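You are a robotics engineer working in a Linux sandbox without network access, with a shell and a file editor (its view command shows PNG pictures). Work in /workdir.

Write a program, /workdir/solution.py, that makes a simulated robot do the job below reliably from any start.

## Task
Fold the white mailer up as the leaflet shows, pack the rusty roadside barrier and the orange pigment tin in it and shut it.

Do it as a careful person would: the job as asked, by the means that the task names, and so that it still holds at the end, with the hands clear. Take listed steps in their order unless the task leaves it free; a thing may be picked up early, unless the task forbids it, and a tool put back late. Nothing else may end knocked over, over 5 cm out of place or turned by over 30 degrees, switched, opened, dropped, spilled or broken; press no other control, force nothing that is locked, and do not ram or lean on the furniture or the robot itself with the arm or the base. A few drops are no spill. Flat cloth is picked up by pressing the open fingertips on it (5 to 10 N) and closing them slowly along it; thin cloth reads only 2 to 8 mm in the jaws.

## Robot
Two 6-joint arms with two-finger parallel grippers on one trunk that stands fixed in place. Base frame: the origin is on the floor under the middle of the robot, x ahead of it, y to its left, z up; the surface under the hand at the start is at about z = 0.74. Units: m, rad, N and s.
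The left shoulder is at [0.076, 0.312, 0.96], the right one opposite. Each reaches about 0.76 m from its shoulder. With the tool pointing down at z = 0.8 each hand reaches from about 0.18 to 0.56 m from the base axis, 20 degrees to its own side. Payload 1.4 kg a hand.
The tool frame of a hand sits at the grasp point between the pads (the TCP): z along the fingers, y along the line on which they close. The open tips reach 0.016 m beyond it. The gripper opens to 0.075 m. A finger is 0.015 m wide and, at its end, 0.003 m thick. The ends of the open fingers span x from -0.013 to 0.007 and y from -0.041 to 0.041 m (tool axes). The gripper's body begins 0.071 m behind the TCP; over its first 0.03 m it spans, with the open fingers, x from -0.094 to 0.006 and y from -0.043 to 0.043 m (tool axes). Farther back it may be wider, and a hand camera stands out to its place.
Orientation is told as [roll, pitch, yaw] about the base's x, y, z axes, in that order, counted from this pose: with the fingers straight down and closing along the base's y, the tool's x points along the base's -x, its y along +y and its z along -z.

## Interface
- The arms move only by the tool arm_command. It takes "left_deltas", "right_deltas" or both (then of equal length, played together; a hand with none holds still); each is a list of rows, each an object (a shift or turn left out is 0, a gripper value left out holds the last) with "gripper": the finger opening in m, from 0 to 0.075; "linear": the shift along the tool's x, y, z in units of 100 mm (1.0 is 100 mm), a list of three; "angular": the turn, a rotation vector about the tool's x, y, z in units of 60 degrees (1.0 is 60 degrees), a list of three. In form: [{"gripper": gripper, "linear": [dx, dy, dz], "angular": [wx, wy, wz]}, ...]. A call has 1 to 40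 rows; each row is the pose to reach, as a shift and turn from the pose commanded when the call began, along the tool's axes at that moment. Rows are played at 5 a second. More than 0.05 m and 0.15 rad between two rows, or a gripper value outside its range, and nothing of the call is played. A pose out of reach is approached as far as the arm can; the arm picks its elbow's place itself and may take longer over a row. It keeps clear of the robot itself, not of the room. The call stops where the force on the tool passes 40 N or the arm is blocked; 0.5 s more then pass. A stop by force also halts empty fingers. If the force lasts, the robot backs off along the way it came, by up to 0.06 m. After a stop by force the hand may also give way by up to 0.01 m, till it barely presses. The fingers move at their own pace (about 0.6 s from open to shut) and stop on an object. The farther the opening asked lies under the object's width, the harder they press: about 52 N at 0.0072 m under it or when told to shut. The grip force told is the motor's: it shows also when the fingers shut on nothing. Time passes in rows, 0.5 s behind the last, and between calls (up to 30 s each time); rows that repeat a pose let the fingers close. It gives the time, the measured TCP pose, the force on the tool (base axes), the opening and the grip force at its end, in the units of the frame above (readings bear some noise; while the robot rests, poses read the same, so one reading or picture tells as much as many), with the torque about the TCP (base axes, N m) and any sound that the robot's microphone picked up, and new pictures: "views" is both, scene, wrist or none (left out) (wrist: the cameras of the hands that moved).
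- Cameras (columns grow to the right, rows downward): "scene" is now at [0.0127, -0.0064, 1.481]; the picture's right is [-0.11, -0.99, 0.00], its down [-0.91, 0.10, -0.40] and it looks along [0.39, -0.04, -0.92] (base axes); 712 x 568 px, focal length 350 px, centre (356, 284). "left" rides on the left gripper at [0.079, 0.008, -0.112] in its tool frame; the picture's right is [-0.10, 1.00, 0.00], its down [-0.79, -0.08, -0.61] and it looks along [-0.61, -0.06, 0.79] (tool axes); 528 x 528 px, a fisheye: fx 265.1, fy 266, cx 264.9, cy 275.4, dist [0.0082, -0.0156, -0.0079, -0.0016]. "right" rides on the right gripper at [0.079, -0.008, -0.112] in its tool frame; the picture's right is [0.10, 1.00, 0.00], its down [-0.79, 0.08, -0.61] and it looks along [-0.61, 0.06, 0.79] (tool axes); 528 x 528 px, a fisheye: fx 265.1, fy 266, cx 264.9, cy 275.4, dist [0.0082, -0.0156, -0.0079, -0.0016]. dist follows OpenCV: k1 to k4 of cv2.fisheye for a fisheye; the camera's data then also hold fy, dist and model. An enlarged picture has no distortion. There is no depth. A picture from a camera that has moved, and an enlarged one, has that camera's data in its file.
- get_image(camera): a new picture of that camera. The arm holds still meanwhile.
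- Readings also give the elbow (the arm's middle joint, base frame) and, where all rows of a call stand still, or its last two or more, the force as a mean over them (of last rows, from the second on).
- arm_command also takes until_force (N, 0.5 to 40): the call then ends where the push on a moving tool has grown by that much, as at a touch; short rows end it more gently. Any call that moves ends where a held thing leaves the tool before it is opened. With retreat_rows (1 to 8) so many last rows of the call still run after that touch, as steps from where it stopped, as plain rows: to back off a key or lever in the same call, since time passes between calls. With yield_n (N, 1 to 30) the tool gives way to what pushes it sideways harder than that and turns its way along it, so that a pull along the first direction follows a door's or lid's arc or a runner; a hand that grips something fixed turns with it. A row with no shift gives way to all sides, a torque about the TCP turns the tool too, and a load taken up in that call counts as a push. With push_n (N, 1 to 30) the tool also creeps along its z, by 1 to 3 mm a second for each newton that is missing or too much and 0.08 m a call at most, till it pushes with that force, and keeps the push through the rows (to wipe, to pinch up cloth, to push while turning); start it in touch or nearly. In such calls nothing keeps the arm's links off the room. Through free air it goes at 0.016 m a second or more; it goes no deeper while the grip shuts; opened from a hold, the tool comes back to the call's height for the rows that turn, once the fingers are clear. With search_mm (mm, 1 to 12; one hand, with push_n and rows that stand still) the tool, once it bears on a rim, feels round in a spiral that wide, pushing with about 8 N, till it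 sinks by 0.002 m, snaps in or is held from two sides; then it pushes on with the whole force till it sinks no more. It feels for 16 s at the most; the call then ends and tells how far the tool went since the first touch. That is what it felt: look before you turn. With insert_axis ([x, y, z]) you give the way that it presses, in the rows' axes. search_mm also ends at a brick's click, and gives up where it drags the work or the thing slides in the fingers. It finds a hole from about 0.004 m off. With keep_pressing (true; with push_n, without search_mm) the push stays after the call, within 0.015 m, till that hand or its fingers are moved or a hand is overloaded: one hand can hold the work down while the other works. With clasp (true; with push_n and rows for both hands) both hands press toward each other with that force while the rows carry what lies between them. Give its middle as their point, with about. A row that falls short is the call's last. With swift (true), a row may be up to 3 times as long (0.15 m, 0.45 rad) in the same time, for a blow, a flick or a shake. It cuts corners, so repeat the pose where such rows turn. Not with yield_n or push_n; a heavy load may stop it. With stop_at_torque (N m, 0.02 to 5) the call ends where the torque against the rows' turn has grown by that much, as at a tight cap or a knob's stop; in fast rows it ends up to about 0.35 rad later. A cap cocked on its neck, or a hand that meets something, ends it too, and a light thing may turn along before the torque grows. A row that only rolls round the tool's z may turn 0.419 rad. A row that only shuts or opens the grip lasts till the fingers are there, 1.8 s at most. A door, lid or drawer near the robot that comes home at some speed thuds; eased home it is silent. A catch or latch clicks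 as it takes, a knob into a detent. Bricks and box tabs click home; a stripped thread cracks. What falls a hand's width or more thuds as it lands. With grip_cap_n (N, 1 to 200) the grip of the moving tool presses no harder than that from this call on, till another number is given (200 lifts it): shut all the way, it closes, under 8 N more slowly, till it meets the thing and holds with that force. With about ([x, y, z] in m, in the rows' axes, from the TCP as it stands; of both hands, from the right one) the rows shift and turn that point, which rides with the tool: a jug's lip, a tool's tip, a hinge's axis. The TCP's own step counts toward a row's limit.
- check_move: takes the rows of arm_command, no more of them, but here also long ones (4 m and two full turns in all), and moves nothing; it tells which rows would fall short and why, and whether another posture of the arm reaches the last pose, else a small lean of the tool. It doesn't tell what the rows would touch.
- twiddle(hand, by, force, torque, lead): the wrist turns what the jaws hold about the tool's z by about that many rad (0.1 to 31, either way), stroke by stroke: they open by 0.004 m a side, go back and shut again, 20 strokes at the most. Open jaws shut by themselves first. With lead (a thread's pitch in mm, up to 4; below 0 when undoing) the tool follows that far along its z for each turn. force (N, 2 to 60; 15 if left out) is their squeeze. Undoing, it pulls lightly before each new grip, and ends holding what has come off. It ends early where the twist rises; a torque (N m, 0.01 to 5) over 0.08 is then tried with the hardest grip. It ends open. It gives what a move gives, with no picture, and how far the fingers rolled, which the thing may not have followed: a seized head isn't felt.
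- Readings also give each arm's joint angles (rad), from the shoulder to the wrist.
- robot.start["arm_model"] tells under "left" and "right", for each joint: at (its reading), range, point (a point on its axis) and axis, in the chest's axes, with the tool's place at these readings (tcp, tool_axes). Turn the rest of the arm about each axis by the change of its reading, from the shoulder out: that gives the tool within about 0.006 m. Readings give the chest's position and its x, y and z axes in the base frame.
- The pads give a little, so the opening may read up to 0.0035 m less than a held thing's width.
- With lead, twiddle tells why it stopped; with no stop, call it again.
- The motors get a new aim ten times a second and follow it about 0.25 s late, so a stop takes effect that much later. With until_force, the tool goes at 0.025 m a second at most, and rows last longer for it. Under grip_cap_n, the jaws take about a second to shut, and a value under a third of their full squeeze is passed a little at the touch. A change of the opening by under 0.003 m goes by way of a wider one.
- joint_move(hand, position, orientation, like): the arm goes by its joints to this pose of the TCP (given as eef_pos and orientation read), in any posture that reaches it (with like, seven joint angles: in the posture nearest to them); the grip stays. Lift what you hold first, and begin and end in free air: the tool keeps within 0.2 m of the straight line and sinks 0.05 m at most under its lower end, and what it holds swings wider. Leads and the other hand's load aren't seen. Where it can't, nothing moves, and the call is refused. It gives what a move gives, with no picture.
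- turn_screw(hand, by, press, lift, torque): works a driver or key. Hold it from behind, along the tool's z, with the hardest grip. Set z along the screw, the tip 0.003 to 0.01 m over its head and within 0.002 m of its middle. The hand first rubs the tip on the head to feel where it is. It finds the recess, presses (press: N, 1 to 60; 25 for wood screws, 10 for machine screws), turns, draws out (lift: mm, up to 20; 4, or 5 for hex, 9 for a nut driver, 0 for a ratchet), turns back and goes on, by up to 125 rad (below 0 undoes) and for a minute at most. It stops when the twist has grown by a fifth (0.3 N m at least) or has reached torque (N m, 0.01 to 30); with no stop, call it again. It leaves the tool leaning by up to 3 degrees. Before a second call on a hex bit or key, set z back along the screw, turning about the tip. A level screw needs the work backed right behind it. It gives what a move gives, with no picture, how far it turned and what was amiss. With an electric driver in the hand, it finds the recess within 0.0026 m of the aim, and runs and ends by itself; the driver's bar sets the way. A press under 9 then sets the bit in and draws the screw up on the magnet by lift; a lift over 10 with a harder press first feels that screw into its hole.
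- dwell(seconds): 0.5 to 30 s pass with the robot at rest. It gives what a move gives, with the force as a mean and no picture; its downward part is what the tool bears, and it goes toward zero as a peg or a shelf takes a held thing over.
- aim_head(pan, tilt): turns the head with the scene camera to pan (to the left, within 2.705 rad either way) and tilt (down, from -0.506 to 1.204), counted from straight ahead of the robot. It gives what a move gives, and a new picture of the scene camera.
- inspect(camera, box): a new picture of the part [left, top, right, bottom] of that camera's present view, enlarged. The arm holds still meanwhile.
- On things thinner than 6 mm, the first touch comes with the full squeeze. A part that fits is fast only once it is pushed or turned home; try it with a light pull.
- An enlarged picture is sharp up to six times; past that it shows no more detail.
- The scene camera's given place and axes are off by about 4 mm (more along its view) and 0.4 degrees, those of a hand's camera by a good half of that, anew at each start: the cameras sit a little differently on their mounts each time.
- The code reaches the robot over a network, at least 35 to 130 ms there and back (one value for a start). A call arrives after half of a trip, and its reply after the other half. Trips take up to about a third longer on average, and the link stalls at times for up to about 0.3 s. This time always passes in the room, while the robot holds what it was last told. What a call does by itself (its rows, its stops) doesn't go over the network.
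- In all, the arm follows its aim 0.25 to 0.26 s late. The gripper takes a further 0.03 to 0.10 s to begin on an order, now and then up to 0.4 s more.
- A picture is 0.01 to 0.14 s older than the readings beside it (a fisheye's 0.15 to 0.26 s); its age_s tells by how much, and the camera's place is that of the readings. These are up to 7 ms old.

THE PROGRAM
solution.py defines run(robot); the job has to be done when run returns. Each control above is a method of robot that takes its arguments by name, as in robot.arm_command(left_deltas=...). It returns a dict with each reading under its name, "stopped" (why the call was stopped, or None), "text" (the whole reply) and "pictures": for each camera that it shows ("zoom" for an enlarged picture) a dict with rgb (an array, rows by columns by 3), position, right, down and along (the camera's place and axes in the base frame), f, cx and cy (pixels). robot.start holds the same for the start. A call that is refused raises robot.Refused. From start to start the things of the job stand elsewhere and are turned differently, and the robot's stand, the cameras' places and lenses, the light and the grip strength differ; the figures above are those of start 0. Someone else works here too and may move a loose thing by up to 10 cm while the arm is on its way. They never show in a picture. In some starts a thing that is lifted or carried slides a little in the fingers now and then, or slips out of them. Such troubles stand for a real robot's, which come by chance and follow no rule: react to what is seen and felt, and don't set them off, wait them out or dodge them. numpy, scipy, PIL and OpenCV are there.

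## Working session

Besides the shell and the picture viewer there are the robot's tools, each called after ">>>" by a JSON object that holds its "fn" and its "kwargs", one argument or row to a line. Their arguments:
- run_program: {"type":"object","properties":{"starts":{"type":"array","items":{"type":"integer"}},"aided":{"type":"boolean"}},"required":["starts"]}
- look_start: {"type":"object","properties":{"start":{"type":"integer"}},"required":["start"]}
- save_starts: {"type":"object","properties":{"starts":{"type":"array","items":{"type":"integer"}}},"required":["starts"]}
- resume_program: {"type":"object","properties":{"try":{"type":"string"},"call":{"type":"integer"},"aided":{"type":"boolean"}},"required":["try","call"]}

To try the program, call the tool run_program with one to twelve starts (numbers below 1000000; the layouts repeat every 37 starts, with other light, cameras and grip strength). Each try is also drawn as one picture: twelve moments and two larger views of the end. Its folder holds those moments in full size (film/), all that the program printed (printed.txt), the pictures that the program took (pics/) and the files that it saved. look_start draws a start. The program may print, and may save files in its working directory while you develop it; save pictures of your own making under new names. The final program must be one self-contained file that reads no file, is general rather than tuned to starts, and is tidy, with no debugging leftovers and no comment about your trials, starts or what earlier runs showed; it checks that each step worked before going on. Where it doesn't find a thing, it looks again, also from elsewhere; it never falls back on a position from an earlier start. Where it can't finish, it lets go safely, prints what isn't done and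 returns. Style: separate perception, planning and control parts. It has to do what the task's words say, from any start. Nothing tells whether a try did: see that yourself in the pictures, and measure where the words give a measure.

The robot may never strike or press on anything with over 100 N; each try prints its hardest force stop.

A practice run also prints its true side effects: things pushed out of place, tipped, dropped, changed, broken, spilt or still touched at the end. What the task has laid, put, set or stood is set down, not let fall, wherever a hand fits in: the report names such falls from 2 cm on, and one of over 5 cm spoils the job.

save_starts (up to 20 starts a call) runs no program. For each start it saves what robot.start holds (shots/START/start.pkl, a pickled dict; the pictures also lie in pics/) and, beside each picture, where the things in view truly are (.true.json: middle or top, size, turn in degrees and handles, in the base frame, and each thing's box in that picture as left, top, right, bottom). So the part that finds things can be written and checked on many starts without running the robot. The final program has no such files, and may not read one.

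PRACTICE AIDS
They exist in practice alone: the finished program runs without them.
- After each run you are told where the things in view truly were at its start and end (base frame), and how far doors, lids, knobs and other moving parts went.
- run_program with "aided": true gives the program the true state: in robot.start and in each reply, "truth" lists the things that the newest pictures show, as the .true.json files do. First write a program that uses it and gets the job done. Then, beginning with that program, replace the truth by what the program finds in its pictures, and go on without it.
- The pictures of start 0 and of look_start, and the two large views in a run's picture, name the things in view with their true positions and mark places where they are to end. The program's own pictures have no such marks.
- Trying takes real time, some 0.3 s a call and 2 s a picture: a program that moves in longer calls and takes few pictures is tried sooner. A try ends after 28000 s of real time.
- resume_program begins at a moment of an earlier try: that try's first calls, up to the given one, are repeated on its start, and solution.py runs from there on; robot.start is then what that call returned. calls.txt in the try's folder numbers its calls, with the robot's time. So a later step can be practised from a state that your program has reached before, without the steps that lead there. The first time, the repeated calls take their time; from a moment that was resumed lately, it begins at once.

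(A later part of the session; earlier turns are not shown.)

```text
truly, parts that move: white mailer left inner wall turns from 90 (shut) to 0 (open) degrees: 0 at the start, 0 to 89.8 on the way, 40.7 at the end; white mailer left wall top turns from 90 (shut) to 0 (open) degrees: 0 at the start, 0 to 12.1 on the way, 0.4 at the end; white mailer left front ear turns from 90 (shut) to 0 (open) degrees: -0 at the start, -70.5 to 151.3 on the way, 82.4 at the end; white mailer left outer wall turns from 90 (shut) to 0 (open) degrees: 0 at the start, -0.2 to 0.7 on the way, 0.1 at the end; white mailer left back ear turns from 90 (shut) to 0 (open) degrees: 0 at the start, 0 to 96.9 on the way, 75.5 at the end; white mailer front wall turns from 90 (shut) to 0 (open) degrees: 0 at the start, 0 to 161 on the way, 86.1 at the end; white mailer left lid wing turns from 90 (shut) to 0 (open) degrees: 0 at the start, 0 to 0.8 on the way, 0.5 at the end; white mailer right front ear turns from 90 (shut) to 0 (open) degrees: -0 at the start, -70.5 to 145.5 on the way, 81 at the end

start 50: the program ran to its end; ended at 1717 s after 779 calls; force stops 0; side effects: none; picture: runs/068_start50/film.png
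truly, at the start (base frame, m): white mailer middle [0.441, 0.172, 0.741], turned -101.0 degrees; rusty roadside barrier middle [0.369, -0.172, 0.752], turned -16.0 degrees; white mailer inside top [0.445, 0.171, 0.743], turned -101.0 degrees; orange pigment tin middle [0.483, -0.286, 0.749], turned -155.0 degrees; white mailer front wall middle [0.349, 0.189, 0.741], turned to 0.0 degrees (shut 90.0, open 0.0); white mailer right front ear middle [0.327, 0.068, 0.741], turned to -0.0 degrees (shut 90.0, open 0.0); white mailer right outer wall middle [0.417, 0.043, 0.741], turned to 0.0 degrees (shut 90.0, open 0.0); green rag middle [0.327, -0.524, 0.761], its own corners [[0.332, -0.463, 0.742], [0.245, -0.499, 0.742], [0.402, -0.503, 0.764], [0.429, -0.512, 0.741]], 24% lying open; white mailer right wall top middle [0.41, 0.008, 0.741], turned to 0.0 degrees (shut 90.0, open 0.0); white mailer left front ear middle [0.372, 0.309, 0.741], turned to -0.0 degrees (shut 90.0, open 0.0); white mailer right inner wall middle [0.404, -0.027, 0.741], turned to 0.0 degrees (shut 90.0, open 0.0); white mailer right back ear middle [0.51, 0.034, 0.741], turned to 0.0 degrees (shut 90.0, open 0.0); white mailer back wall middle [0.533, 0.154, 0.741], turned to -0.0 degrees (shut 90.0, open 0.0); white mailer left outer wall middle [0.465, 0.3, 0.741], turned to 0.0 degrees (shut 90.0, open 0.0); white mailer left wall top middle [0.471, 0.336, 0.741], turned to 0.0 degrees (shut 90.0, open 0.0); white mailer left back ear middle [0.554, 0.275, 0.741], turned to 0.0 degrees (shut 90.0, open 0.0)
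truly, at the end (base frame, m): white mailer middle [0.423, 0.014, 0.741], turned -102.0 degrees; green rag middle [0.327, -0.524, 0.761], its own corners [[0.332, -0.463, 0.742], [0.245, -0.499, 0.742], [0.402, -0.503, 0.764], [0.429, -0.512, 0.741]], 24% lying open; orange t-shirt middle [0.572, -0.572, 0.784], its own corners (two of the hem, then the upper outer ends) [[0.478, -0.58, 0.743], [0.583, -0.553, 0.742], [0.492, -0.701, 0.752], [0.503, -0.513, 0.741]], the middle of its top edge [0.683, -0.604, 0.745], 12% lying open
truly, parts that move: white mailer front wall turns from 90 (shut) to 0 (open) degrees: 0 at the start, 0 to 158 on the way, 86.6 at the end; white mailer right front ear turns from 90 (shut) to 0 (open) degrees: -0 at the start, -60.2 to 130.1 on the way, 89.5 at the end; white mailer right outer wall turns from 90 (shut) to 0 (open) degrees: 0 at the start, -0.2 to 90.5 on the way, 89.5 at the end; white mailer right wall top turns from 90 (shut) to 0 (open) degrees: 0 at the start, 0 to 91.7 on the way, 88.3 at the end; white mailer left front ear turns from 90 (shut) to 0 (open) degrees: -0 at the start, -60.2 to 154.3 on the way, 89.5 at the end; white mailer right inner wall turns from 90 (shut) to 0 (open) degrees: 0 at the start, -0.1 to 139.7 on the way, 91 at the end; white mailer right back ear turns from 90 (shut) to 0 (open) degrees: 0 at the start, 0 to 95.6 on the way, 89.5 at the end; white mailer back wall turns from 90 (shut) to 0 (open) degrees: -0 at the start, -0.4 to 88.4 on the way, 84.4 at the end

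start 52: the program ran to its end; ended at 1396 s after 526 calls; force stops 1, the hardest at 40 N; side effects: order box left inner is still touched; picture: runs/068_start52/film.png
truly, at the start (base frame, m): white mailer middle [0.456, 0.083, 0.741], turned -43.0 degrees; rusty roadside barrier middle [0.432, -0.237, 0.752], turned 38.0 degrees; white mailer inside top [0.458, 0.086, 0.743], turned -43.0 degrees; orange pigment tin middle [0.44, -0.342, 0.749], turned -34.0 degrees; white mailer left front ear middle [0.303, 0.099, 0.741], turned to -0.0 degrees (shut 90.0, open 0.0); white mailer left outer wall middle [0.36, 0.172, 0.741], turned to 0.0 degrees (shut 90.0, open 0.0); green rag middle [0.427, -0.574, 0.761], its own corners [[0.432, -0.514, 0.742], [0.345, -0.549, 0.742], [0.502, -0.553, 0.764], [0.529, -0.562, 0.741]], 24% lying open; white mailer front wall middle [0.392, 0.014, 0.741], turned to 0.0 degrees (shut 90.0, open 0.0); white mailer left wall top middle [0.334, 0.197, 0.741], turned to 0.0 degrees (shut 90.0, open 0.0); white mailer left inner wall middle [0.308, 0.221, 0.741], turned to 0.0 degrees (shut 90.0, open 0.0); white mailer left back ear middle [0.429, 0.234, 0.741], turned to 0.0 degrees (shut 90.0, open 0.0); white mailer back wall middle [0.52, 0.152, 0.741], turned to -0.0 degrees (shut 90.0, open 0.0); white mailer right front ear middle [0.482, -0.068, 0.741], turned to -0.0 degrees (shut 90.0, open 0.0); white mailer right outer wall middle [0.551, -0.007, 0.741], turned to 0.0 degrees (shut 90.0, open 0.0); white mailer left lid wing middle [0.502, 0.296, 0.741], turned to 0.0 degrees (shut 90.0, open 0.0); white mailer right wall top middle [0.578, -0.031, 0.741], turned to 0.0 degrees (shut 90.0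, open 0.0)
truly, at the end (base frame, m): white mailer middle [0.347, 0.068, 0.761], turned -77.0 degrees; rusty roadside barrier middle [0.544, -0.363, 0.752], turned 43.0 degrees; white mailer inside top [0.351, 0.069, 0.762], turned -77.0 degrees; orange pigment tin middle [0.44, -0.342, 0.749], turned -34.0 degrees; white mailer left inner wall middle [0.315, 0.247, 0.79], turned to 63.5 degrees (shut 90.0, open 0.0); white mailer left wall top middle [0.309, 0.23, 0.762], turned to 4.4 degrees (shut 90.0, open 0.0); white mailer left outer wall middle [0.317, 0.195, 0.762], turned to 0.0 degrees (shut 90.0, open 0.0); white mailer left front ear middle [0.299, 0.162, 0.806], turned to 72.9 degrees (shut 90.0, open 0.0); white mailer left back ear middle [0.404, 0.186, 0.775], turned to 74.9 degrees (shut 90.0, open 0.0); white mailer front wall middle [0.298, 0.056, 0.813], turned to 84.3 degrees (shut 90.0, open 0.0); white mailer left lid wing middle [0.497, 0.218, 0.77], turned to 0.3 degrees (shut 90.0, open 0.0); white mailer back wall middle [0.435, 0.089, 0.749], turned to 32.0 degrees (shut 90.0, open 0.0); white mailer lid middle [0.522, 0.109, 0.769], turned to -0.8 degrees (shut 90.0, open 0.0); white mailer right front ear middle [0.346, -0.036, 0.805], turned to 77.4 degrees (shut 90.0, open 0.0); white mailer right back ear middle [0.451, -0.013, 0.774], turned to 74.3 degrees (shut 90.0, open 0.0); white mailer right outer wall middle [0.381, -0.056, 0.773], turned to 23.2 degrees (shut 90.0, open 0.0)
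truly, parts that move: white mailer left front ear turns from 90 (shut) to 0 (open) degrees: -0 at the start, -46.5 to 137 on the way, 72.9 at the end; white mailer left outer wall turns from 90 (shut) to 0 (open) degrees: 0 at the start, -0.2 to 2.1 on the way, 0 at the end; white mailer front wall turns from 90 (shut) to 0 (open) degrees: 0 at the start, 0 to 153.6 on the way, 84.3 at the end; white mailer left wall top turns from 90 (shut) to 0 (open) degrees: 0 at the start, 0 to 7.1 on the way, 4.4 at the end; white mailer left inner wall turns from 90 (shut) to 0 (open) degrees: 0 at the start, -0.1 to 90.3 on the way, 63.5 at the end; white mailer left back ear turns from 90 (shut) to 0 (open) degrees: 0 at the start, 0 to 96.4 on the way, 74.9 at the end; white mailer back wall turns from 90 (shut) to 0 (open) degrees: -0 at the start, -0.5 to 37 on the way, 32 at the end; white mailer right front ear turns from 90 (shut) to 0 (open) degrees: -0 at the start, -46.5 to 144.6 on the way, 77.4 at the end
```

```bash
cd /workdir; for s in 1 3 5 7 16 17 37 39 45 46 50 52; do echo "--- $s"; grep -E '^==|ASTRAY|Stuck' runs/068_start$s/log.txt | cut -c1-110 | awk '/^==/{printf "%s ", $2"@"$4; next}{print "\n   "$0}' | sed -E 's/ +/ /g'; echo; done
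```

```text
--- 1
sur@5 cal@39 aside@72 
 !! ASTRAY ution.py", line 2082, in pinch Astray()
edges@239 ends@284 
 !! ASTRAY lution.py", line 1973, in look Astray()
front@381 right@444 left@506 pack@555 wings@619 shut@698 end@698 
--- 3
sur@5 cal@39 aside@75 edges@204 ends@251 front@324 right@384 left@444 pack@494 wings@557 shut@605 end@605 
--- 5
sur@5 cal@39 aside@67 edges@209 ends@254 
 !! ASTRAY lution.py", line 1973, in look Astray()

 !! ASTRAY lution.py", line 1973, in look Astray()
front@342 right@402 left@472 pack@519 wings@581 shut@648 end@648 
--- 7
sur@5 cal@39 aside@74 edges@208 ends@262 
 !! ASTRAY solution.py", line 1865, in go Astray()

 !! ASTRAY lution.py", line 1973, in look Astray()

 !! ASTRAY lution.py", line 1973, in look Astray()

 !! ASTRAY lution.py", line 1973, in look Astray()

 !! ASTRAY lution.py", line 2090, in take Astray()

 raise Stuck(what)

 sol.Stuck: the front wall doesn't stay up

--- 16
sur@5 cal@39 aside@74 edges@195 ends@249 front@334 right@404 left@470 
 !! ASTRAY lution.py", line 2241, in pick Astray()
pack@538 wings@601 shut@669 end@669 
--- 17
sur@5 cal@39 aside@57 edges@204 ends@249 
 !! ASTRAY lution.py", line 1973, in look Astray()
front@365 right@427 left@490 
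 !! ASTRAY on.py", line 2058, in approach Astray()
pack@555 wings@617 
 raise Stuck(what)

 sol.Stuck: the lid doesn't stay shut

--- 37
sur@5 cal@39 aside@75 edges@223 ends@268 front@341 right@403 left@468 
 !! ASTRAY on.py", line 2058, in approach Astray()
pack@533 wings@595 shut@663 end@663 
--- 39
sur@5 cal@40 aside@56 edges@194 ends@239 front@293 right@392 left@455 
 !! ASTRAY on.py", line 2058, in approach Astray()
pack@520 wings@583 shut@650 end@650 
--- 45
sur@5 cal@39 aside@75 
 !! ASTRAY ution.py", line 2082, in pinch Astray()
edges@259 ends@313 front@375 right@435 left@495 pack@542 wings@604 
 !! ASTRAY lution.py", line 1973, in look Astray()
shut@686 end@686 
--- 46
sur@5 cal@39 aside@73 
 !! ASTRAY ution.py", line 2082, in pinch Astray()
edges@234 ends@279 front@343 
 !! ASTRAY lution.py", line 1973, in look Astray()

 def fa2(s): print(' !! ASTRAY',(['']*3+traceback.format_exc().strip().split('\n'))[-3].strip()[-30:],repr

 raise Stuck("the mailer isn't to be seen")

 sol.Stuck: the mailer isn't to be seen

--- 50
sur@5 cal@39 aside@57 edges@212 ends@257 
 !! ASTRAY lution.py", line 1973, in look Astray()
front@338 right@399 left@466 
 !! ASTRAY ion.py", line 2047, in set_out Stuck('no hand can get at the barrier')

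 !! ASTRAY ion.py", line 2047, in set_out Stuck('no hand can get at the tin')

 !! ASTRAY lution.py", line 2241, in pick Astray()

 !! ASTRAY ion.py", line 2047, in set_out Stuck('no hand can get at the tin')

 !! ASTRAY lution.py", line 1973, in look Astray()
pack@617 wings@680 shut@779 end@779 
--- 52
sur@5 cal@39 aside@54 edges@204 ends@249 
 !! ASTRAY lution.py", line 1973, in look Astray()
front@320 
 !! ASTRAY lution.py", line 1973, in look Astray()

 !! ASTRAY lution.py", line 1973, in look Astray()

 !! ASTRAY on.py", line 2058, in approach Astray()

 !! ASTRAY ion.py", line 2047, in set_out Stuck('no hand can get at the left back ear')

 !! ASTRAY ion.py", line 2047, in set_out Stuck('no hand can get at the left back ear')
```

```bash
cd /workdir && cat lg.sh; for s in 1 3 5 16 37 39 45 50; do echo "--- $s"; tail -4 runs/068_start$s/log.txt | cut -c1-330; done; tail -5 runs/068_start52/log.txt | cut -c1-250
```

```text
#!/bin/bash
# lg.sh run_start from to : compact log
sed -n "/$2/,/${3:-ZZZZ}/p" runs/$1/log.txt | grep -v -E '^\s+(File|print|J\.|self\.|~|\(|raise|return|f\()' | sed -E 's/ Ltop=-?[0-9]( |$)/ /g; s/ Rtop=-?[0-9]( |$)/ /g; s/stopped: stopped in //; s/; the commanded pose is now the measured one//; s/^ +//' | cut -c1-${W:-190}
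--- 1
== shut call 698 t=1637 real=3557 cpu=207
>> end
   {} [([0.421, 0.031, 0.755], 75.0, 0), ([0.375, 0.05, 0.752], 36.0, 0)]
== end call 698 t=1637 real=3557 cpu=207
--- 3
== shut call 605 t=1414 real=3208 cpu=187
>> end
   {} [([0.399, 0.009, 0.755], -97.0, 0), ([0.352, 0.007, 0.752], -73.0, 0)]
== end call 605 t=1414 real=3208 cpu=187
--- 5
== shut call 648 t=1450 real=3251 cpu=185
>> end
   {} [([0.415, 0.028, 0.755], -95.0, 0), ([0.363, 0.029, 0.752], -96.0, 0)]
== end call 648 t=1450 real=3251 cpu=185
--- 16
== shut call 669 t=1590 real=3776 cpu=216
>> end
   {} [([0.412, 0.029, 0.755], -98.0, 0), ([0.366, 0.031, 0.752], -21.0, 0)]
== end call 669 t=1590 real=3776 cpu=216
--- 37
== shut call 663 t=1545 real=3367 cpu=211
>> end
   {} [([0.399, 0.026, 0.755], 81.0, 0), ([0.354, 0.036, 0.752], 17.0, 0)]
== end call 663 t=1545 real=3367 cpu=211
--- 39
== shut call 650 t=1446 real=3199 cpu=178
>> end
   {} [([0.431, 0.008, 0.755], -102.0, 0), ([0.384, 0.028, 0.752], -82.0, 0)]
== end call 650 t=1446 real=3199 cpu=178
--- 45
== shut call 686 t=1562 real=3566 cpu=225
>> end
   {} [([0.402, 0.031, 0.755], -97.0, 0), ([0.356, 0.026, 0.752], -168.0, 0)]
== end call 686 t=1562 real=3566 cpu=225
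--- 50
== shut call 779 t=1717 real=3752 cpu=218
>> end
   {} [([0.445, 0.009, 0.755], 80.0, 0), ([0.392, -0.018, 0.752], -135.0, 0)]
== end call 779 t=1717 real=3752 cpu=218
  File "solution.py", line 2581, in call
    assert time.time()-T0<LIMIT,'time up'
           ^^^^^^^^^^^^^^^^^^^^
AssertionError: time up
```

```bash
cd /workdir && W=200 ./lg.sh 068_start46 '>> right' | head -60 | cut -c1-220
```

```text
>> right
plan(2) the floor L 0.5 x=62 y=34 lean_x=-13 lean_y=3 roll=109
[346] look 592/638 front=89 back=33 Lfe=82 Lbe=75 Linner=42 Rfe=80 Rbe=74 Rinner=43 @401,134,-87 | true:  399,134,-87
plan(1) the right inner R 1.9 along=-12 out=30 pitch=45 flip=0
[350] look 539/614 front=89 back=33 Lfe=82 Lbe=75 Linner=42 Rfe=80 Rbe=74 Rinner=44 @401,135,-87 | true:  399,134,-87
[351] take:reach R tip[190, -10, 25] err[3, 2, 1] w=2.1 F[3, -1, 0] | Rinner=52 @400,134,-86
[352] take:sq0 R tip[190, -10, 25] err[3, 2, 1] w=2.1 F[2, -2, 0] |  @400,134,-86
[353] take:lead R tip[155, -9, 80] err[4, 3, -1] w=2.1 F[-3, 3, 0] | front=86 Rwall=41 Rinner=48 @399,134,-87
[354] bend:leave R tip[152, -45, 115] err[1, 3, -1] w=32.2 F[-1, 2, -2] | Rwall=37 Rinner=44 @399,134,-87
[356] look 470/518 front=85 back=33 Lfe=82 Lbe=75 Linner=41 Rfe=80 Rbe=75 Rwall=36 Rinner=51 @402,134,-86 | true: Rinner=44 399,134,-87
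[357] let_go: L tip[-71, 39, 68] err[0, 1, 0] w=0.0 F[1, 1, -2] |  @399,134,-87
plan(2) the left back ear L 0.7 along=3 out=26 pitch=40 flip=-1
[361] look 137/674 front=86 back=31 Lfe=78 Lbe=75 Linner=41 Rfe=83 Rbe=76 Rwall=39 Rinner=52 @402,136,-87 | true: Lfe=82 403,136,-88 z27 tilt25
!! ASTRAY lution.py", line 1973, in look Astray()
[364] look 128/424 front=61 back=43 lid=-5 Lfe=82 Lbe=76 Linner=25 Rfe=73 Rbe=86 Rwall=43 Rinner=25 @437,139,-88 | true: Linner=41 403,136,-88 z27 tilt25
[366] look 138/429 front=63 flap=4 Lfe=79 Lbe=84 Linner=23 Lwing=-4 Rfe=88 Rbe=81 Rwall=42 Rinner=41 @435,129,-89 | true: Lfe=82 Linner=41 403,136,-88 z27 tilt25
[368] look 128/438 front=61 back=56 Lfe=77 Lbe=76 Linner=27 Rfe=74 Rbe=87 Rwall=31 Rinner=47 @436,137,-88 | true: Lfe=82 Linner=41 403,136,-88 z27 tilt25
[369] look 46/338 front=103 Lfe=71 Lbe=72 Linner=16 Rfe=66 Rbe=36 Rwall=36 Rinner=52 @586,155,116 | true: Lfe=82 Linner=41 403,136,-88 z27 tilt25
[370] look 53/382 front=97 back=30 Lfe=65 Lbe=62 Linner=36 Rfe=41 Rbe=43 Rwall=50 Rinner=10 @498,245,156 | true: Lfe=82 Linner=41 403,136,-88 z27 tilt25
[372] look 141/426 front=63 flap=4 Lfe=78 Lbe=84 Linner=22 Lwing=-4 Rfe=89 Rbe=82 Rwall=41 Rinner=42 @435,128,-89 | true: Lfe=82 Linner=41 403,136,-88 z27 tilt25
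[373] look 37/288 front=78 back=54 Lfe=67 Lbe=66 Lwall=-4 Linner=44 Rfe=58 Rbe=65 Rwall=63 Rinner=29 @594,154,121 | true: Lfe=82 Lwall=0 Linner=41 403,136,-88 z27 tilt25
[374] look 61/394 front=101 back=28 Lfe=51 Lbe=62 Linner=62 Rfe=50 Rbe=49 Rwall=55 Rinner=7 @491,241,159 | true: Lfe=82 Linner=41 403,136,-88 z27 tilt25
[376] look 168/427 front=61 back=-4 flap=7 Lfe=89 Lbe=101 Linner=26 Lwing=-7 Rfe=69 Rbe=72 Rwall=27 Rinner=54 @436,139,-88 | true: Lfe=82 Linner=41 403,136,-88 z27 tilt25
[377] look 36/304 front=104 back=54 Lfe=67 Lbe=59 Linner=15 Rfe=69 Rbe=74 Rwall=52 Rinner=43 @585,159,116 | true: Lfe=82 Linner=41 403,136,-88 z27 tilt25
[378] look 75/397 front=101 back=28 Lfe=54 Lbe=61 Linner=50 Rfe=93 Rbe=48 Rwall=54 Rinner=10 @491,235,162 | true: Lfe=82 Linner=41 403,136,-88 z27 tilt25
[380] look 120/425 front=62 back=41 lid=-4 Lfe=78 Lbe=72 Linner=38 Rfe=76 Rbe=85 Rwall=38 Rinner=37 @436,136,-88 | true: Lfe=82 403,136,-88 z27 tilt25
[381] look 34/327 front=102 back=55 Lfe=67 Lbe=74 Linner=24 Rfe=71 Rbe=80 Rwall=35 Rinner=50 @582,158,115 | true: Lfe=82 Linner=41 403,136,-88 z27 tilt25
[382] look 58/394 front=100 back=29 Lfe=65 Lbe=62 Linner=36 Rfe=62 Rbe=44 Rwall=50 Rinner=10 @498,245,156 | true: Lfe=82 Linner=41 403,136,-88 z27 tilt25
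in
def fa2(s): print('  !! ASTRAY',(['']*3+traceback.format_exc().strip().split('\n'))[-3].strip()[-30:],repr(sys.exc_info()[1])); ASTRAYS.append(1); assert len(ASTRAYS)<=RECOVER; return fa(s)
sol.Stuck: the mailer isn't to be seen
```

View /workdir/runs/068_start46/film.png

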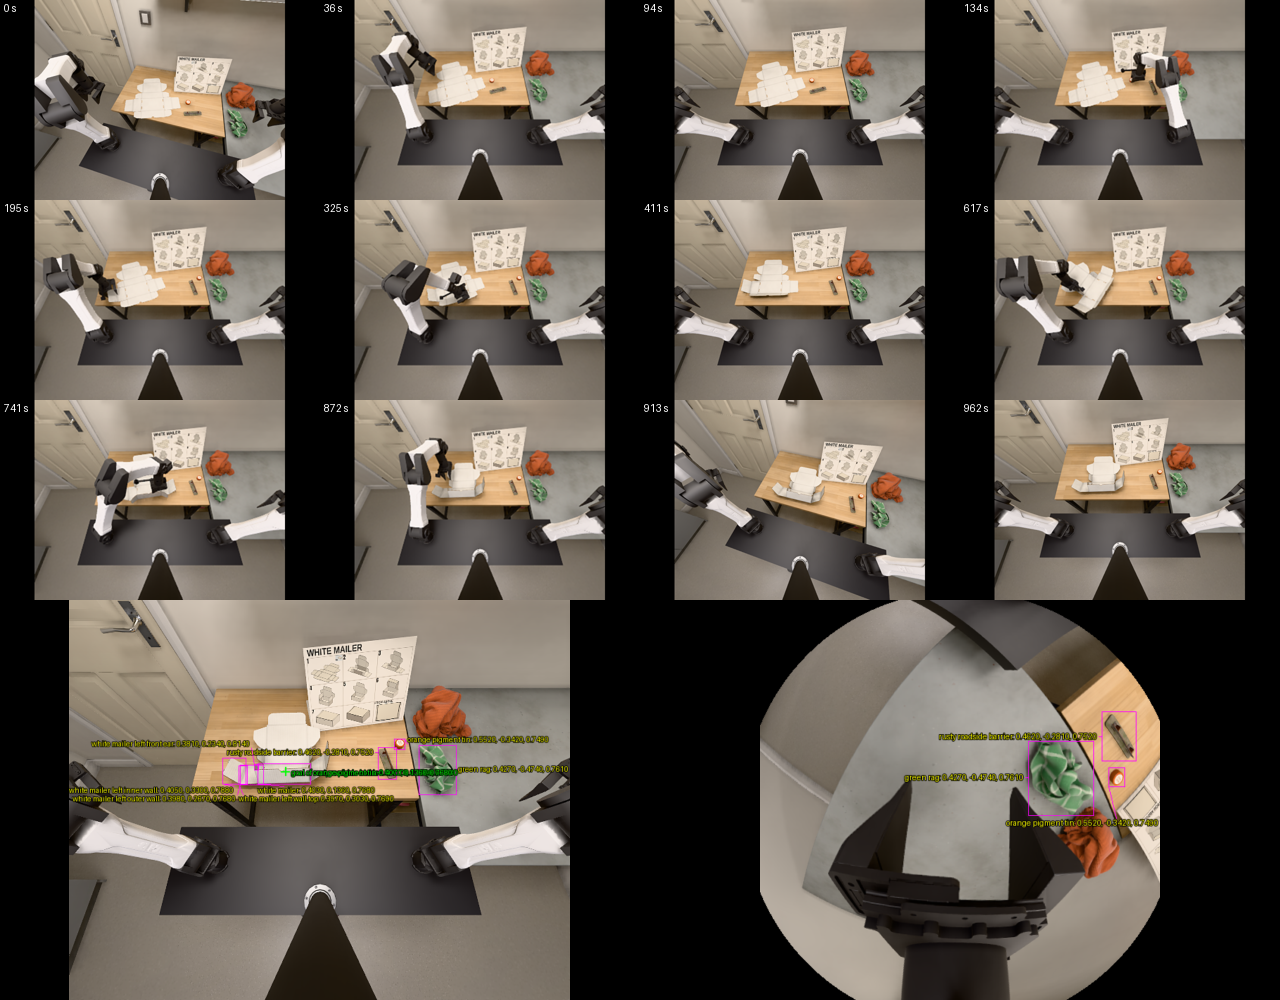

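```bash
cd /workdir && F='s/ (Lwall|Ltop|Linner|Rtop|Rinner|lid|flap|Lwing|Rwing)=-?[0-9]+//g'; W=200 ./lg.sh 068_start52 '>> right' | sed -E "$F" | head -36 | cut -c1-190; echo; echo ------ 7;  W=200 ./lg.sh 068_start7 '>> ends' | sed -E "$F" | cut -c1-190 | awk 'NR>22' | head -90
```

```text
>> right
plan(5) the front L 0.0 along=-0 out=23 pitch=0 flip=0
[323] look 471/506 front=88 back=33 Lfe=74 Lbe=76 Rfe=77 Rbe=74 @370,105,-99 | true:  365,100,-99
[324] take:reach L tip[0, -63, 24] err[0, -1, -1] w=2.0 F[0, 0, 1] |  @364,100,-99
[325] take:sq0 L tip[0, -63, 24] err[0, -1, -1] w=2.0 F[0, -1, 1] |  @364,100,-99
[326] take:lead L tip[37, -6, 24] err[0, -1, 0] w=2.0 F[4, 7, -1] |  @414,77,-79
[327] bend:leave L tip[38, -5, 73] err[0, 1, -1] w=32.0 F[0, 0, -2] |  @414,77,-79
[329] look 372/400 front=88 back=32 Lfe=74 Lbe=76 Rfe=77 Rbe=75 @419,81,-79 | true:  414,77,-79
plan(2) the floor L 3.1 x=60 y=50 lean_x=-25 lean_y=22 roll=104
[332] look 586/657 front=88 back=32 Lfe=73 Lbe=75 Rfe=79 Rbe=74 @419,81,-79 | true:  414,77,-79
plan(1) the right inner R 0.5 along=-18 out=37 pitch=27 flip=1
[336] look 619/739 front=88 back=32 Lfe=74 Lbe=75 Rfe=79 Rbe=74 @418,82,-79 | true:  414,77,-79
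[337] take:reach R tip[193, -17, 34] err[2, 1, 3] w=2.0 F[3, 0, -2] | @414,77,-79
[338] take:sq0 R tip[194, -17, 34] err[2, 1, 2] w=2.0 F[3, 1, 2] |  @414,77,-79
!! call 339  the arm can: row 21 (row 21: the arm would meet the other arm; short by 0.003 m and 0.017 rad)
[339] take:lead R tip[107, -15, 102] err[0, 0, 0] w=2.0 F[2, 1, 1] | front=84 Rfe=85 Rwall=64 @414,78,-79
[340] bend:leave R tip[139, -38, 122] err[-11, 2, -11] w=32.0 F[2, 0, -1] | Rfe=79 Rwall=44 @414,78,-79
[342] look 588/661 front=83 back=32 Lfe=73 Lbe=74 Rfe=79 Rbe=74 Rwall=43 @419,81,-79 | true: 414,78,-79
[343] let_go: L tip[-78, 73, 62] err[1, 0, 1] w=0.0 F[-3, -11, 0] | Rwall=27 @403,111,-93 z29 tilt27
plan(2) the left back ear L 0.8 along=-0 out=29 pitch=38 flip=-0
[348] look 205/697 front=84 back=29 Lfe=81 Lbe=78 Rfe=83 Rbe=74 Rwall=42 @407,107,-89 | true: back=33 Lfe=74 Rfe=79 Rwall=24 406,103,-91 z34 tilt33
!! ASTRAY lution.py", line 1973, in look Astray()
[351] look 213/452 front=103 Lfe=70 Lbe=81 Rfe=30 Rbe=68 Rwall=42 @400,117,-93 | true: Lfe=74 406,103,-91 z34 tilt33
[352] look 45/354 front=43 back=34 Lfe=72 Lbe=77 Rfe=89 Rbe=68 Rwall=52 @327,189,-125 | true: 406,103,-91 z34 tilt33
[353] look 87/420 front=61 Lfe=71 Lbe=71 Rfe=78 Rbe=64 Rwall=57 @448,57,-74 | true: 406,103,-91 z34 tilt33
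[355] look 267/421 front=41 Lfe=72 Lbe=76 Rfe=30 Rbe=73 Rwall=38 @399,109,-91 | true: 406,103,-91 z34 tilt33
[356] look 64/415 front=49 back=43 Lfe=79 Lbe=95 Rfe=96 Rbe=94 Rwall=26 @326,190,-125 | true: Lfe=74 406,103,-91 z34 tilt33
[357] look 90/414 front=68 Lfe=23 Lbe=69 Rfe=79 Rbe=67 Rwall=61 @445,55,-73 | true: Lfe=74 406,103,-91 z34 tilt33
plan(219) the left inner L 0.0 along=1 out=37 pitch=-1 flip=-0
[364] look 427/741 front=41 Lfe=73 Lbe=74 Rfe=30 Rbe=74 Rwall=36 @401,106,-91 | true: front=83 back=33 Rfe=79 Rwall=24 406,103,-91 z34 tilt33
[365] take:reach L tip[-185, -1, 38] err[-1, -1, 0] w=2.0 F[1, -2, 1] | Rwall=24 @381,112,-100 z22 tilt21
[366] take:sq0 L tip[-185, -1, 38] err[-1, -1, 0] w=2.0 F[0, -2, 1] |  @381,112,-100 z22 tilt21
[367] take:lead L tip[-126, -103, 38] err[-1, 0, 0] w=2.0 F[0, 2, 0] |  @365,68,-70 z22 tilt20
[368] bend:leave L tip[-141, -112, 84] err[0, 0, 0] w=32.0 F[1, 1, -2] | back=31 @369,70,-70 z32 tilt31
[370] look 399/647 front=39 Lfe=71 Lbe=75 Rfe=30 Rbe=74 Rwall=39 @367,71,-70 | true: front=83 back=31 Rfe=78 Rwall=24 369,70,-70 z32 tilt31
plan(3) the left inner L 0.0 along=1 out=36 pitch=-3 flip=-0

------ 7
plan(1) the left back ear L 0.0 along=-7 out=38 pitch=32 flip=-1
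[238] look 701/743 front=32 Lbe=74 Rbe=75 @393,299,-15 | true:  390,291,-16
[239] take:reach L tip[-98, 101, 40] err[-2, -1, 0] w=2.0 F[-2, 0, 1] | Lbe=88 @388,292,-15
[240] take:sq0 L tip[-98, 101, 40] err[-2, -1, 0] w=2.0 F[-1, -1, 0] |  @388,291,-15
[241] take:lead L tip[-97, 70, 55] err[-1, -4, 0] w=2.0 F[-2, -2, 0] | back=33 @387,285,-16
[242] bend:leave L tip[-96, 74, 105] err[1, 1, -1] w=31.9 F[1, 0, -3] | Lbe=76 @387,285,-16
[244] look 552/582 front=31 back=31 Lbe=75 Rbe=75 @390,293,-16 | true:  387,285,-16
plan(1) the left back ear L 2.0 along=-5 out=35 pitch=49 flip=-0
[247] look 664/698 front=31 back=31 Lbe=75 Rbe=75 @389,293,-16 | true:  387,285,-16
[248] take:reach L tip[-97, 77, 51] err[-1, 1, 0] w=2.0 F[-1, -1, 1] | back=31 Lbe=88 @388,286,-15
[249] take:sq0 L tip[-97, 77, 51] err[-1, 1, 0] w=2.0 F[-1, -2, 1] |  @388,286,-15
[250] take:lead L tip[-98, 61, 52] err[-2, 1, -1] w=2.0 F[-1, -2, -1] | back=36 @381,271,-16 z2 tilt1
[251] bend:leave L tip[-96, 62, 104] err[1, 2, 1] w=31.9 F[0, 0, -2] | Lbe=76 @381,271,-16
[253] look 542/560 front=31 back=35 Lbe=75 Rbe=75 @384,278,-16 | true:  381,271,-16
plan(1) the left back ear L 0.8 along=-7 out=38 pitch=52 flip=-1
[256] look 660/687 front=31 back=35 Lbe=75 Rbe=75 @384,279,-16 | true:  381,271,-16
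[257] take:reach L tip[-98, 73, 55] err[-2, 0, 0] w=2.0 F[-2, -1, 0] | Lbe=88 @379,271,-16 z1 tilt1
[258] take:sq0 L tip[-98, 73, 55] err[-2, 0, 0] w=2.0 F[-2, -1, 0] |  @379,271,-16 z1 tilt1
[259] take:lead L tip[-96, 63, 54] err[1, 4, -2] w=2.0 F[0, 0, 0] | back=38 @378,259,-16 z3 tilt2
[260] bend:leave L tip[-97, 63, 106] err[0, 2, 0] w=31.9 F[1, 1, -2] | Lbe=76 @378,259,-16
[262] look 531/569 front=31 back=37 Lbe=75 Rbe=75 @381,266,-16 | true:  378,259,-16
== ends call 262 t=585 real=1142 cpu=73
>> front
plan(1) the front L 1.5 along=50 out=33 pitch=-9 flip=0
[265] look 424/517 front=32 back=38 Lbe=77 Rbe=75 @382,265,-16 | true:  378,259,-16
[266] take:reach L tip[48, -71, 34] err[-2, 6, 3] w=2.2 F[4, -2, 0] | front=59 @381,268,-17
[267] take:sq0 L tip[48, -71, 34] err[-2, 6, 3] w=2.2 F[2, -2, 0] |  @381,268,-17
[268] take:lead L tip[-22, -122, 33] err[-5, 9, 4] w=2.2 F[-1, 1, 3] | front=53 Rfe=2 Rwall=2 @371,236,-60 z4 tilt2
[269] bend:leave L tip[-30, -156, 68] err[1, 2, -1] w=32.2 F[0, 0, -1] | front=48 Rwall=0 @371,237,-60
[271] look 419/441 front=49 back=37 Lbe=76 Rbe=75 @374,242,-60 | true:  371,237,-60
plan(1) the front L 0.9 along=44 out=34 pitch=-12 flip=1
[274] look 394/431 front=49 back=37 Lbe=76 Rbe=75 @375,243,-60 | true:  371,237,-60
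[275] take:reach L tip[42, -73, 34] err[-2, 5, 2] w=2.2 F[-1, 0, 0] | front=59 @377,240,-60 z2 tilt1
[276] take:sq0 L tip[42, -73, 34] err[-2, 5, 2] w=2.2 F[-1, 0, 0] |  @377,240,-60 z2 tilt1
[277] take:lead L tip[50, -86, 30] err[-6, 4, 0] w=2.2 F[3, 1, 0] | front=52 Rwall=2 @373,231,-60 z2 tilt1
[278] bend:leave L tip[68, -117, 68] err[1, 2, -1] w=32.2 F[-5, 2, 0] | front=49 Rwall=1 @373,231,-60 z1 tilt1
[280] look 444/466 front=50 back=36 Lbe=76 Rbe=75 @376,236,-60 | true:  373,231,-60 z1 tilt1
plan(2) the floor R 7.6 x=151 y=-3 lean_x=26 lean_y=-28 roll=169
!! call 282 row 29 (right hand): the force on the tool passed its limit at 40 N (the readings are from after the stop)
!! ASTRAY solution.py", line 1865, in go Astray()
[283] withdraw: R tip[319, -34, 98] err[1, 0, -1] w=14.0 F[-2, -2, 0] |  @376,264,-60 z1 tilt1
[284] withdraw: R tip[326, -49, 122] err[1, -1, -2] w=14.0 F[0, 1, -4] |  @376,264,-60 z1 tilt1
[285] withdraw: R tip[334, -58, 191] err[4, -1, 0] w=14.0 F[-2, -5, -3] |  @376,264,-60 z1 tilt1
[289] look 353/416 front=50 back=36 Lbe=76 Rbe=73 @379,271,-60 | true:  376,264,-60 z1 tilt1
plan(2) the floor R 9.1 x=148 y=0 lean_x=25 lean_y=-28 roll=158
[296] look 130/737 front=47 back=36 Lbe=77 Rbe=75 @391,260,-56 | true: 383,315,-57 z2 tilt1
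!! ASTRAY lution.py", line 1973, in look Astray()
[297] withdraw: R tip[178, -11, 75] err[1, 3, 4] w=14.0 F[0, -4, 0] |  @384,315,-56 z2 tilt1
[298] withdraw: R tip[190, -27, 90] err[2, 1, -5] w=14.0 F[0, 4, 0] |  @384,315,-56 z2 tilt1
[299] withdraw: R tip[198, -35, 156] err[1, 2, -5] w=14.0 F[0, 0, -1] |  @384,315,-56 z2 tilt1
[302] look 349/407 front=61 back=36 Lbe=76 Rbe=73 @386,323,-57 | true: front=48 384,315,-56 z2 tilt1
plan(3) the left inner L 0.2 along=14 out=36 pitch=-14 flip=-1
[309] look 633/746 front=50 back=35 Lbe=75 Rbe=73 @386,322,-56 | true:  384,315,-56 z2 tilt1
[310] take:reach L tip[-187, 15, 31] err[1, 0, -2] w=2.0 F[-5, 6, -3] | back=36 @387,316,-55
[311] take:sq0 L tip[-187, 14, 31] err[1, 0, -3] w=2.0 F[-1, 2, -1] |  @387,316,-55
[312] take:lead L tip[-149, -31, 27] err[-3, 3, -3] w=2.0 F[3, -5, 2] | @355,247,-62
[313] bend:leave L tip[-175, -16, 65] err[-1, 4, -4] w=31.9 F[0, 0, -1] | @355,247,-62
[315] look 578/682 front=48 back=36 Lbe=75 Rbe=74 @358,255,-61 | true:  355,247,-62
plan(2) the floor R 9.5 x=147 y=26 lean_x=28 lean_y=-25 roll=162
[319] look 114/739 front=49 back=32 Lbe=76 Rbe=76 @355,255,-62 | true: 378,310,-53 z3 tilt2
!! ASTRAY lution.py", line 1973, in look Astray()
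[320] withdraw: R tip[180, 15, 74] err[-1, 1, 3] w=14.0 F[0, -4, -1] | Rfe=0 @378,311,-53 z3 tilt2
[321] withdraw: R tip[195, 2, 91] err[1, 0, -4] w=14.0 F[-1, 11, -1] |  @378,311,-53 z3 tilt2
[322] withdraw: R tip[204, -5, 157] err[2, 1, -4] w=14.0 F[0, 0, -2] |  @378,311,-53 z3 tilt2
[325] look 353/424 front=53 back=33 Lbe=77 Rbe=72 @380,319,-53 | true: front=48 378,311,-53 z3 tilt2
plan(3) the left inner L 0.1 along=5 out=37 pitch=-10 flip=-1
[332] look 569/734 front=53 back=33 Lbe=76 Rbe=73 @380,319,-53 | true: front=48 378,311,-53 z3 tilt2
[333] take:reach L tip[-190, 7, 33] err[-2, 2, -1] w=2.0 F[-4, 2, 0] | @380,315,-52
[334] take:sq0 L tip[-190, 7, 33] err[-2, 2, -1] w=2.0 F[-3, 2, 1] |  @380,315,-52
[335] take:lead L tip[-181, -2, 30] err[0, 4, -2] w=2.0 F[1, -4, 1] | @362,287,-59 z2 tilt1
[336] bend:leave L tip[-210, 8, 67] err[-1, 2, -3] w=31.9 F[3, -2, -1] | @362,287,-59 z1 tilt1
[338] look 577/686 front=47 back=35 Lbe=75 Rbe=74 @365,295,-59 | true:  362,287,-59 z1 tilt1
plan(4) the floor R 11.9 x=151 y=-5 lean_x=34 lean_y=-31 roll=160
[342] look 212/705 front=52 back=36 Lbe=79 Rbe=72 Rwall=-4 @376,308,-56 | true: front=48 Rwall=1 375,324,-54
!! ASTRAY lution.py", line 1973, in look Astray()
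[343] withdraw: R tip[185, -16, 69] err[0, 2, 3] w=14.0 F[0, -9, 0] |  @376,326,-54
[344] withdraw: R tip[203, -32, 83] err[2, 1, -5] w=14.0 F[-1, 6, -2] |  @376,326,-54
[345] withdraw: R tip[213, -40, 148] err[3, 2, -4] w=14.0 F[0, 0, -3] |  @376,326,-54
[348] look 375/440 front=59 back=35 Lbe=76 Rbe=73 @379,334,-54 | true: front=48 376,326,-54
plan(6) the right inner R 1.3 along=-26 out=34 pitch=42 flip=1
[355] look 533/795 front=51 back=33 Lbe=75 Rbe=73 @383,351,-52 | true: front=48 380,345,-52 z3 tilt2
[356] take:reach R tip[188, -23, 38] err[3, 3, 5] w=0.0 F[0, 5, -1] |  @406,384,-36 z2 tilt2
[357] take:sq0 R tip[188, -23, 38] err[3, 3, 4] w=0.0 F[0, -3, 0] |  @406,384,-36 z2 tilt2
!! ASTRAY lution.py", line 2090, in take Astray()
[358] withdraw: R tip[191, -21, 38] err[2, 2, 2] w=14.0 F[-1, -2, 1] |  @406,384,-36 z2 tilt2
[359] withdraw: R tip[201, -43, 51] err[2, 0, -5] w=14.0 F[-1, 6, -1] |  @406,384,-36 z2 tilt2
[360] withdraw: R tip[207, -56, 113] err[1, 1, -6] w=14.0 F[0, 3, -1] |  @406,384,-36 z2 tilt2
[363] look 373/432 front=51 back=33 Lbe=75 Rbe=74 @409,391,-36 | true:  406,384,-36 z2 tilt2
plan(6) the left inner L 4.4 along=28 out=38 pitch=-18 flip=-1
[370] look 625/755 front=50 back=33 Lbe=74 Rbe=74 @409,392,-36 | true:  406,384,-36 z2 tilt2
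```

```bash
cd /workdir && cat dev/work.py
```

```text
HEAD_TURNS = (0.0, 1.15), (0.3, 1.1), (-0.3, 1.1), (0.0, 1.2)


class Stuck(Exception):
    """A step can't be done."""


class Astray(Exception):
    """Things aren't as a stroke took them to be."""


def other(hand):
    return HANDS[1 - HANDS.index(hand)]


class Workplace:
    """What the robot knows of the table, and its ways to look and to get about."""

    def __init__(self, robot):
        self.hands, self.room = Hands(robot), Room()
        self.eyes, self.planner = Eyes(robot, self.hands), Planner(self.room, {hand: self.hands[hand].kin for hand in HANDS})
        self.mailer = self.wood = self.holding = None
        self.unsure, self.calibrated = {}, False

    def obstacle(self, hand):
        """The other arm as it stands."""
        arm = self.hands[other(hand)]
        return arm_balls(arm.kin, arm.angles(), arm.width), RADII

    def go(self, hand, q, opening, load=None):
        arm = self.hands[hand]
        way = self.planner.route(hand, arm.target, q, max(opening, arm.width), self.mailer, self.obstacle(hand), load)
        if way is None:
            raise Stuck(f"the {hand} hand finds no free way")
        if not self.hands.travel(hand, way, opening):
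            raise Astray

    def go_to(self, hand, step, load=None):
        self.hands[hand].shift = np.zeros(3)
        self.go(hand, self.hands[hand].goal(step)[0], step.opening, load)

    def park(self, hand):
        kin = self.hands[hand].kin
        q = kin.inverse(np.array([0.17, 0.55 * kin.side, 1.0]), rot(UP, 0.9 * kin.side) @ DOWN)[0]
        if np.abs(q - self.hands[hand].target).max() > 0.2:
            self.go(hand, q, OPEN)

    def survey(self):
        """Finds the table, the blank, the leaflet and the goods with the arms out of the way."""
        for hand in HANDS:
            self.park(hand)
        for pan, tilt in HEAD_TURNS:
            view = self.eyes.scene(pan, tilt)
            top = Overhead(view, (0.1, -0.6), (0.95, 0.75), 0.005)
            self.wood = wood_colour(top)
            found = [] if self.wood is None else find_mailer(view, self.wood, Mailer([0.4, 0.15, TABLE], np.eye(3)))
            if found:
                self.mailer = found[0]
                break
        else:
            raise Stuck("the flat mailer isn't to be seen")
        room = self.room
        table = room.near, room.far, room.right, room.left = find_table(top, self.wood)
        room.far = max(room.far, room.near + 0.55)
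        leaflet = find_leaflet(top, self.wood, table, covered_by(self.mailer, view, top, 0.02))
        room.blocks["next table"] = Block((0.6, room.right - 0.33, TABLE), (0.8, 0.6, 0.18))
        room.blocks["leaflet"] = leaflet or leaflet_at(room.near + 0.33, room.right + 0.48, 0.0, 0.5)

    def spot(self, name, view, near, within):
        """One of the goods as a view shows it near this block, or None."""
        inside = self.mailer.encloses(near.centre)
        ground = TABLE + CARD * inside, self.mailer.encloses if inside else self.room.bears
        rough = find_good(name, view, near.centre[:2], within, 0.002, *ground)
        return rough and find_good(name, view, rough.centre[:2], 0.006, 0.001, *ground, rough.yaw + np.radians(np.arange(-3, 4)))

    def find_goods(self, names):
        """Looks for these goods all over the table, with the hands out of the way."""
        room = self.room
        middle, within = np.array([room.near + 0.18, (room.right + room.left) / 2]), np.array([0.2, 0.46])
        for name in names:
            for pan, tilt in HEAD_TURNS:
                view, found = self.eyes.scene(pan, tilt), None
                if name in room.blocks:
                    found = self.spot(name, self.eyes.close_up(room.blocks[name].rim(), 50), room.blocks[name], 0.03)
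                rough = None if found else find_good(name, view, middle, within, 0.0025, TABLE, room.bears)
                found = found or (rough and self.spot(name, self.eyes.close_up(rough.rim(), 50), rough, 0.03))
                if found:
                    room.blocks[name] = found
                    break
            else:
                raise Stuck(f"the {name} isn't to be seen")

    def blank_in_scene(self):
        """The flat blank as the scene camera alone places it, or None if it isn't where it was."""
        view = self.eyes.close_up(rim_of(self.mailer), 25)
        view.spread = np.array([0.001, 0.001, 0.006, 0.002, 0.002, 0.001])
        blank, agreed, expected = fit_mailer(self.mailer, [view], LOOSE, CUT_AT_START)
        return blank if agreed.sum() > 0.6 * expected.sum() else None

    def sight_blank(self, hand):
        """Looks at the flat blank from several sides, and learns the hand's errors from its outline."""
        sights, mounts = [], []
        for q in self.planner.lookouts(hand, self.mailer, 6):
            self.go(hand, q, OPEN)
            view, read = self.eyes.raw(hand)
            mounts += [error for error in [self.eyes.learn_mount(hand, view, read)] if error is not None]
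            sights += filter(None, [self.eyes.sight(hand, view, read, self.mailer)])
            self.eyes.calibrate(hand, sights, np.median(mounts or [np.zeros(3)], 0))
        self.park(hand)
        return len(sights) > 2

    def calibrate(self):
        """Learns the errors of both arms and all cameras; the blank has to lie still meanwhile."""
        for _ in range(4):
            blank = self.blank_in_scene()
            if blank is not None:
                self.mailer = blank
                after = all(map(self.sight_blank, HANDS)) and self.blank_in_scene()
                if after and np.abs(rim_of(after) - rim_of(blank)).max() < 0.005:
                    self.eyes.calibrate_head(blank)
                    self.calibrated = True
                    return self.find_goods(GOODS)
            for hand in HANDS:
                self.eyes.calibrate(hand, [], np.zeros(3))
            self.survey()
        raise Stuck("the flat mailer doesn't lie still")

    def look(self, *hands, unsure=None, guesses=None):
        """Brings the mailer's state up to date, and the places of the hands that look.

        unsure gives the angles between which some creases may be; guesses are other states, each with such angles.
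        """
        views = [self.eyes.wrist(hand) for hand in hands]
        hubs = [view.hub for view in views]
        views.append(self.eyes.close_up(rim_of(self.mailer)))
        self.unsure.update(unsure or {})
        tried = []
        for guess, spans in guesses or [(self.mailer, self.unsure)]:
            seen = [copy.copy(view) for view in views]
            fit = self.eyes.track(guess, seen, spans)
            tried.append((merit(fit), fit[0], seen, guess, spans))
        score, mailer, views, self.mailer, self.unsure = max(tried, key=lambda attempt: attempt[0])
        if score < 0:
            raise Astray
        self.mailer, self.unsure = mailer, {}
        for hand, view, hub in zip(hands, views, hubs):
            self.hands[hand].shift = view.hub - hub

    def withdraw(self, hand, wider=14):
        """Opens a hand that is near the mailer a little, and draws it back and up."""
        arm = self.hands[hand]
        p, R = arm.kin.forward(arm.angles())[:2]
        if p[2] < TABLE + 0.11 or self.room.gaps(arm_balls(arm.kin, arm.angles(), arm.width), self.mailer).min() < 3:
            way = [Step(p + shift, R, (0, 0, 0), min(arm.width + wider, OPEN), None)
                   for shift in (0 * UP, -0.03 * R[:, 2], -0.05 * R[:, 2] + 0.05 * UP)]
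            arm.shift = np.zeros(3)
            self.hands.insist(hand, [step for step in way if arm.kin.inverse(step.p, R)[1] > 0] or way[:1], grip_cap_n=200)

    def let_go(self):
        """Ends the hold that one hand has on the mailer; a back wall that only this held up comes down with it."""
        if self.holding:
            hand, steps = self.holding
            self.hands.follow(hand, steps)
            if steps[0].mailer["back"] > steps[-1].mailer["back"] + 10:
                self.mailer = self.mailer.laid(*steps[-1].mailer.pose).folded({"back": steps[-1].mailer["back"]})
        self.holding = None

    def clear_hands(self):
        working = other(self.holding[0]) if self.holding else HANDS[0]
        self.withdraw(working)
        self.let_go()
        self.withdraw(other(working))
        for hand in sorted(HANDS, key=lambda hand: -self.hands[hand].place()[2]):
            self.park(hand)

    def possible_states(self):
        """What the mailer may be like once no hand holds it: states, each with the angles between which creases may be."""
        m = self.mailer
        if m.locked() and m["flap"] > 30:
            return [(m.lid_at(8, 90), {"lid": (70, 98)}),
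                    *((m.lid_at(ajar, 65), {"lid": (75 - ajar, 110 - ajar), "flap": (40, 105)}) for ajar in (48, 82))]
        loose = {name: (sprung_back(m[name]) - 12, m[name] + 20) for name in list(INDEX)[1:] if m[name] > 10}
        return [(m, {name: span for name in INDEX if (span := self.unsure.get(name, loose.get(name)))})]

    def find_again(self):
        """Takes the hands away and looks for the mailer, first round its last place and then all over the table."""
        self.clear_hands()
        for (pan, tilt), span in zip(HEAD_TURNS[:2] + HEAD_TURNS, [(0.16, 48)] * 2 + [(1.0, 180)] * 4):
            view, fits = self.eyes.scene(pan, tilt), []
            for state, unsure in self.possible_states():
                for guess in find_mailer(view, self.wood, state, 3, *span):
                    fit = _, agreed, expected = self.eyes.track(guess, [self.eyes.close_up(rim_of(guess))], unsure, LOOSE)
                    if agreed.sum() > 0.55 * max(expected.sum(), 60):
                        fits.append(fit)
                    if agreed.sum() > 0.8 * max(expected.sum(), 60):
                        break
            if fits:
                self.mailer, self.unsure = max(fits, key=merit)[0], {}
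                return self.find_goods([name for name in GOODS if name in self.room.blocks])
        raise Stuck("the mailer isn't to be seen")

    def plan(self, *moves, mailer=None, beside=None, rounds=5):
        """The best plan for any of these moves; from a cost of 100 on it can't be done."""
        mailer, best = mailer or self.mailer, None
        for move in moves:
            for hand in move.hands:
                if (self.holding and self.holding[0] == hand) or (best and best.cost < 2):
                    continue
                others = beside or (self.obstacle(hand) if self.holding else None)
                cost, values = self.planner.choose(hand, lambda **v: move.build(mailer, **v), move.ranges, others, rounds)
                if best is None or cost < best.cost:
                    best = Plan(move, hand, cost, values)
        return best

    def set_out(self, plan):
        """Goes to where a stroke begins."""
        if plan.cost >= 100:
            raise Stuck(f"no hand can get at {plan.move.what}")
        if not self.holding:
            self.park(other(plan.hand))
        self.go_to(plan.hand, steps_of(plan(self.mailer))[0])

    def approach(self, plan):
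        """Goes to where a stroke begins and gives it as it fits what the hand sees from there."""
        self.set_out(plan)
        planned = self.mailer
        self.look(plan.hand)
        if np.linalg.norm(self.mailer.at(0, -100) - planned.at(0, -100)) > 0.02:
            raise Astray
        return plan(self.mailer)
```

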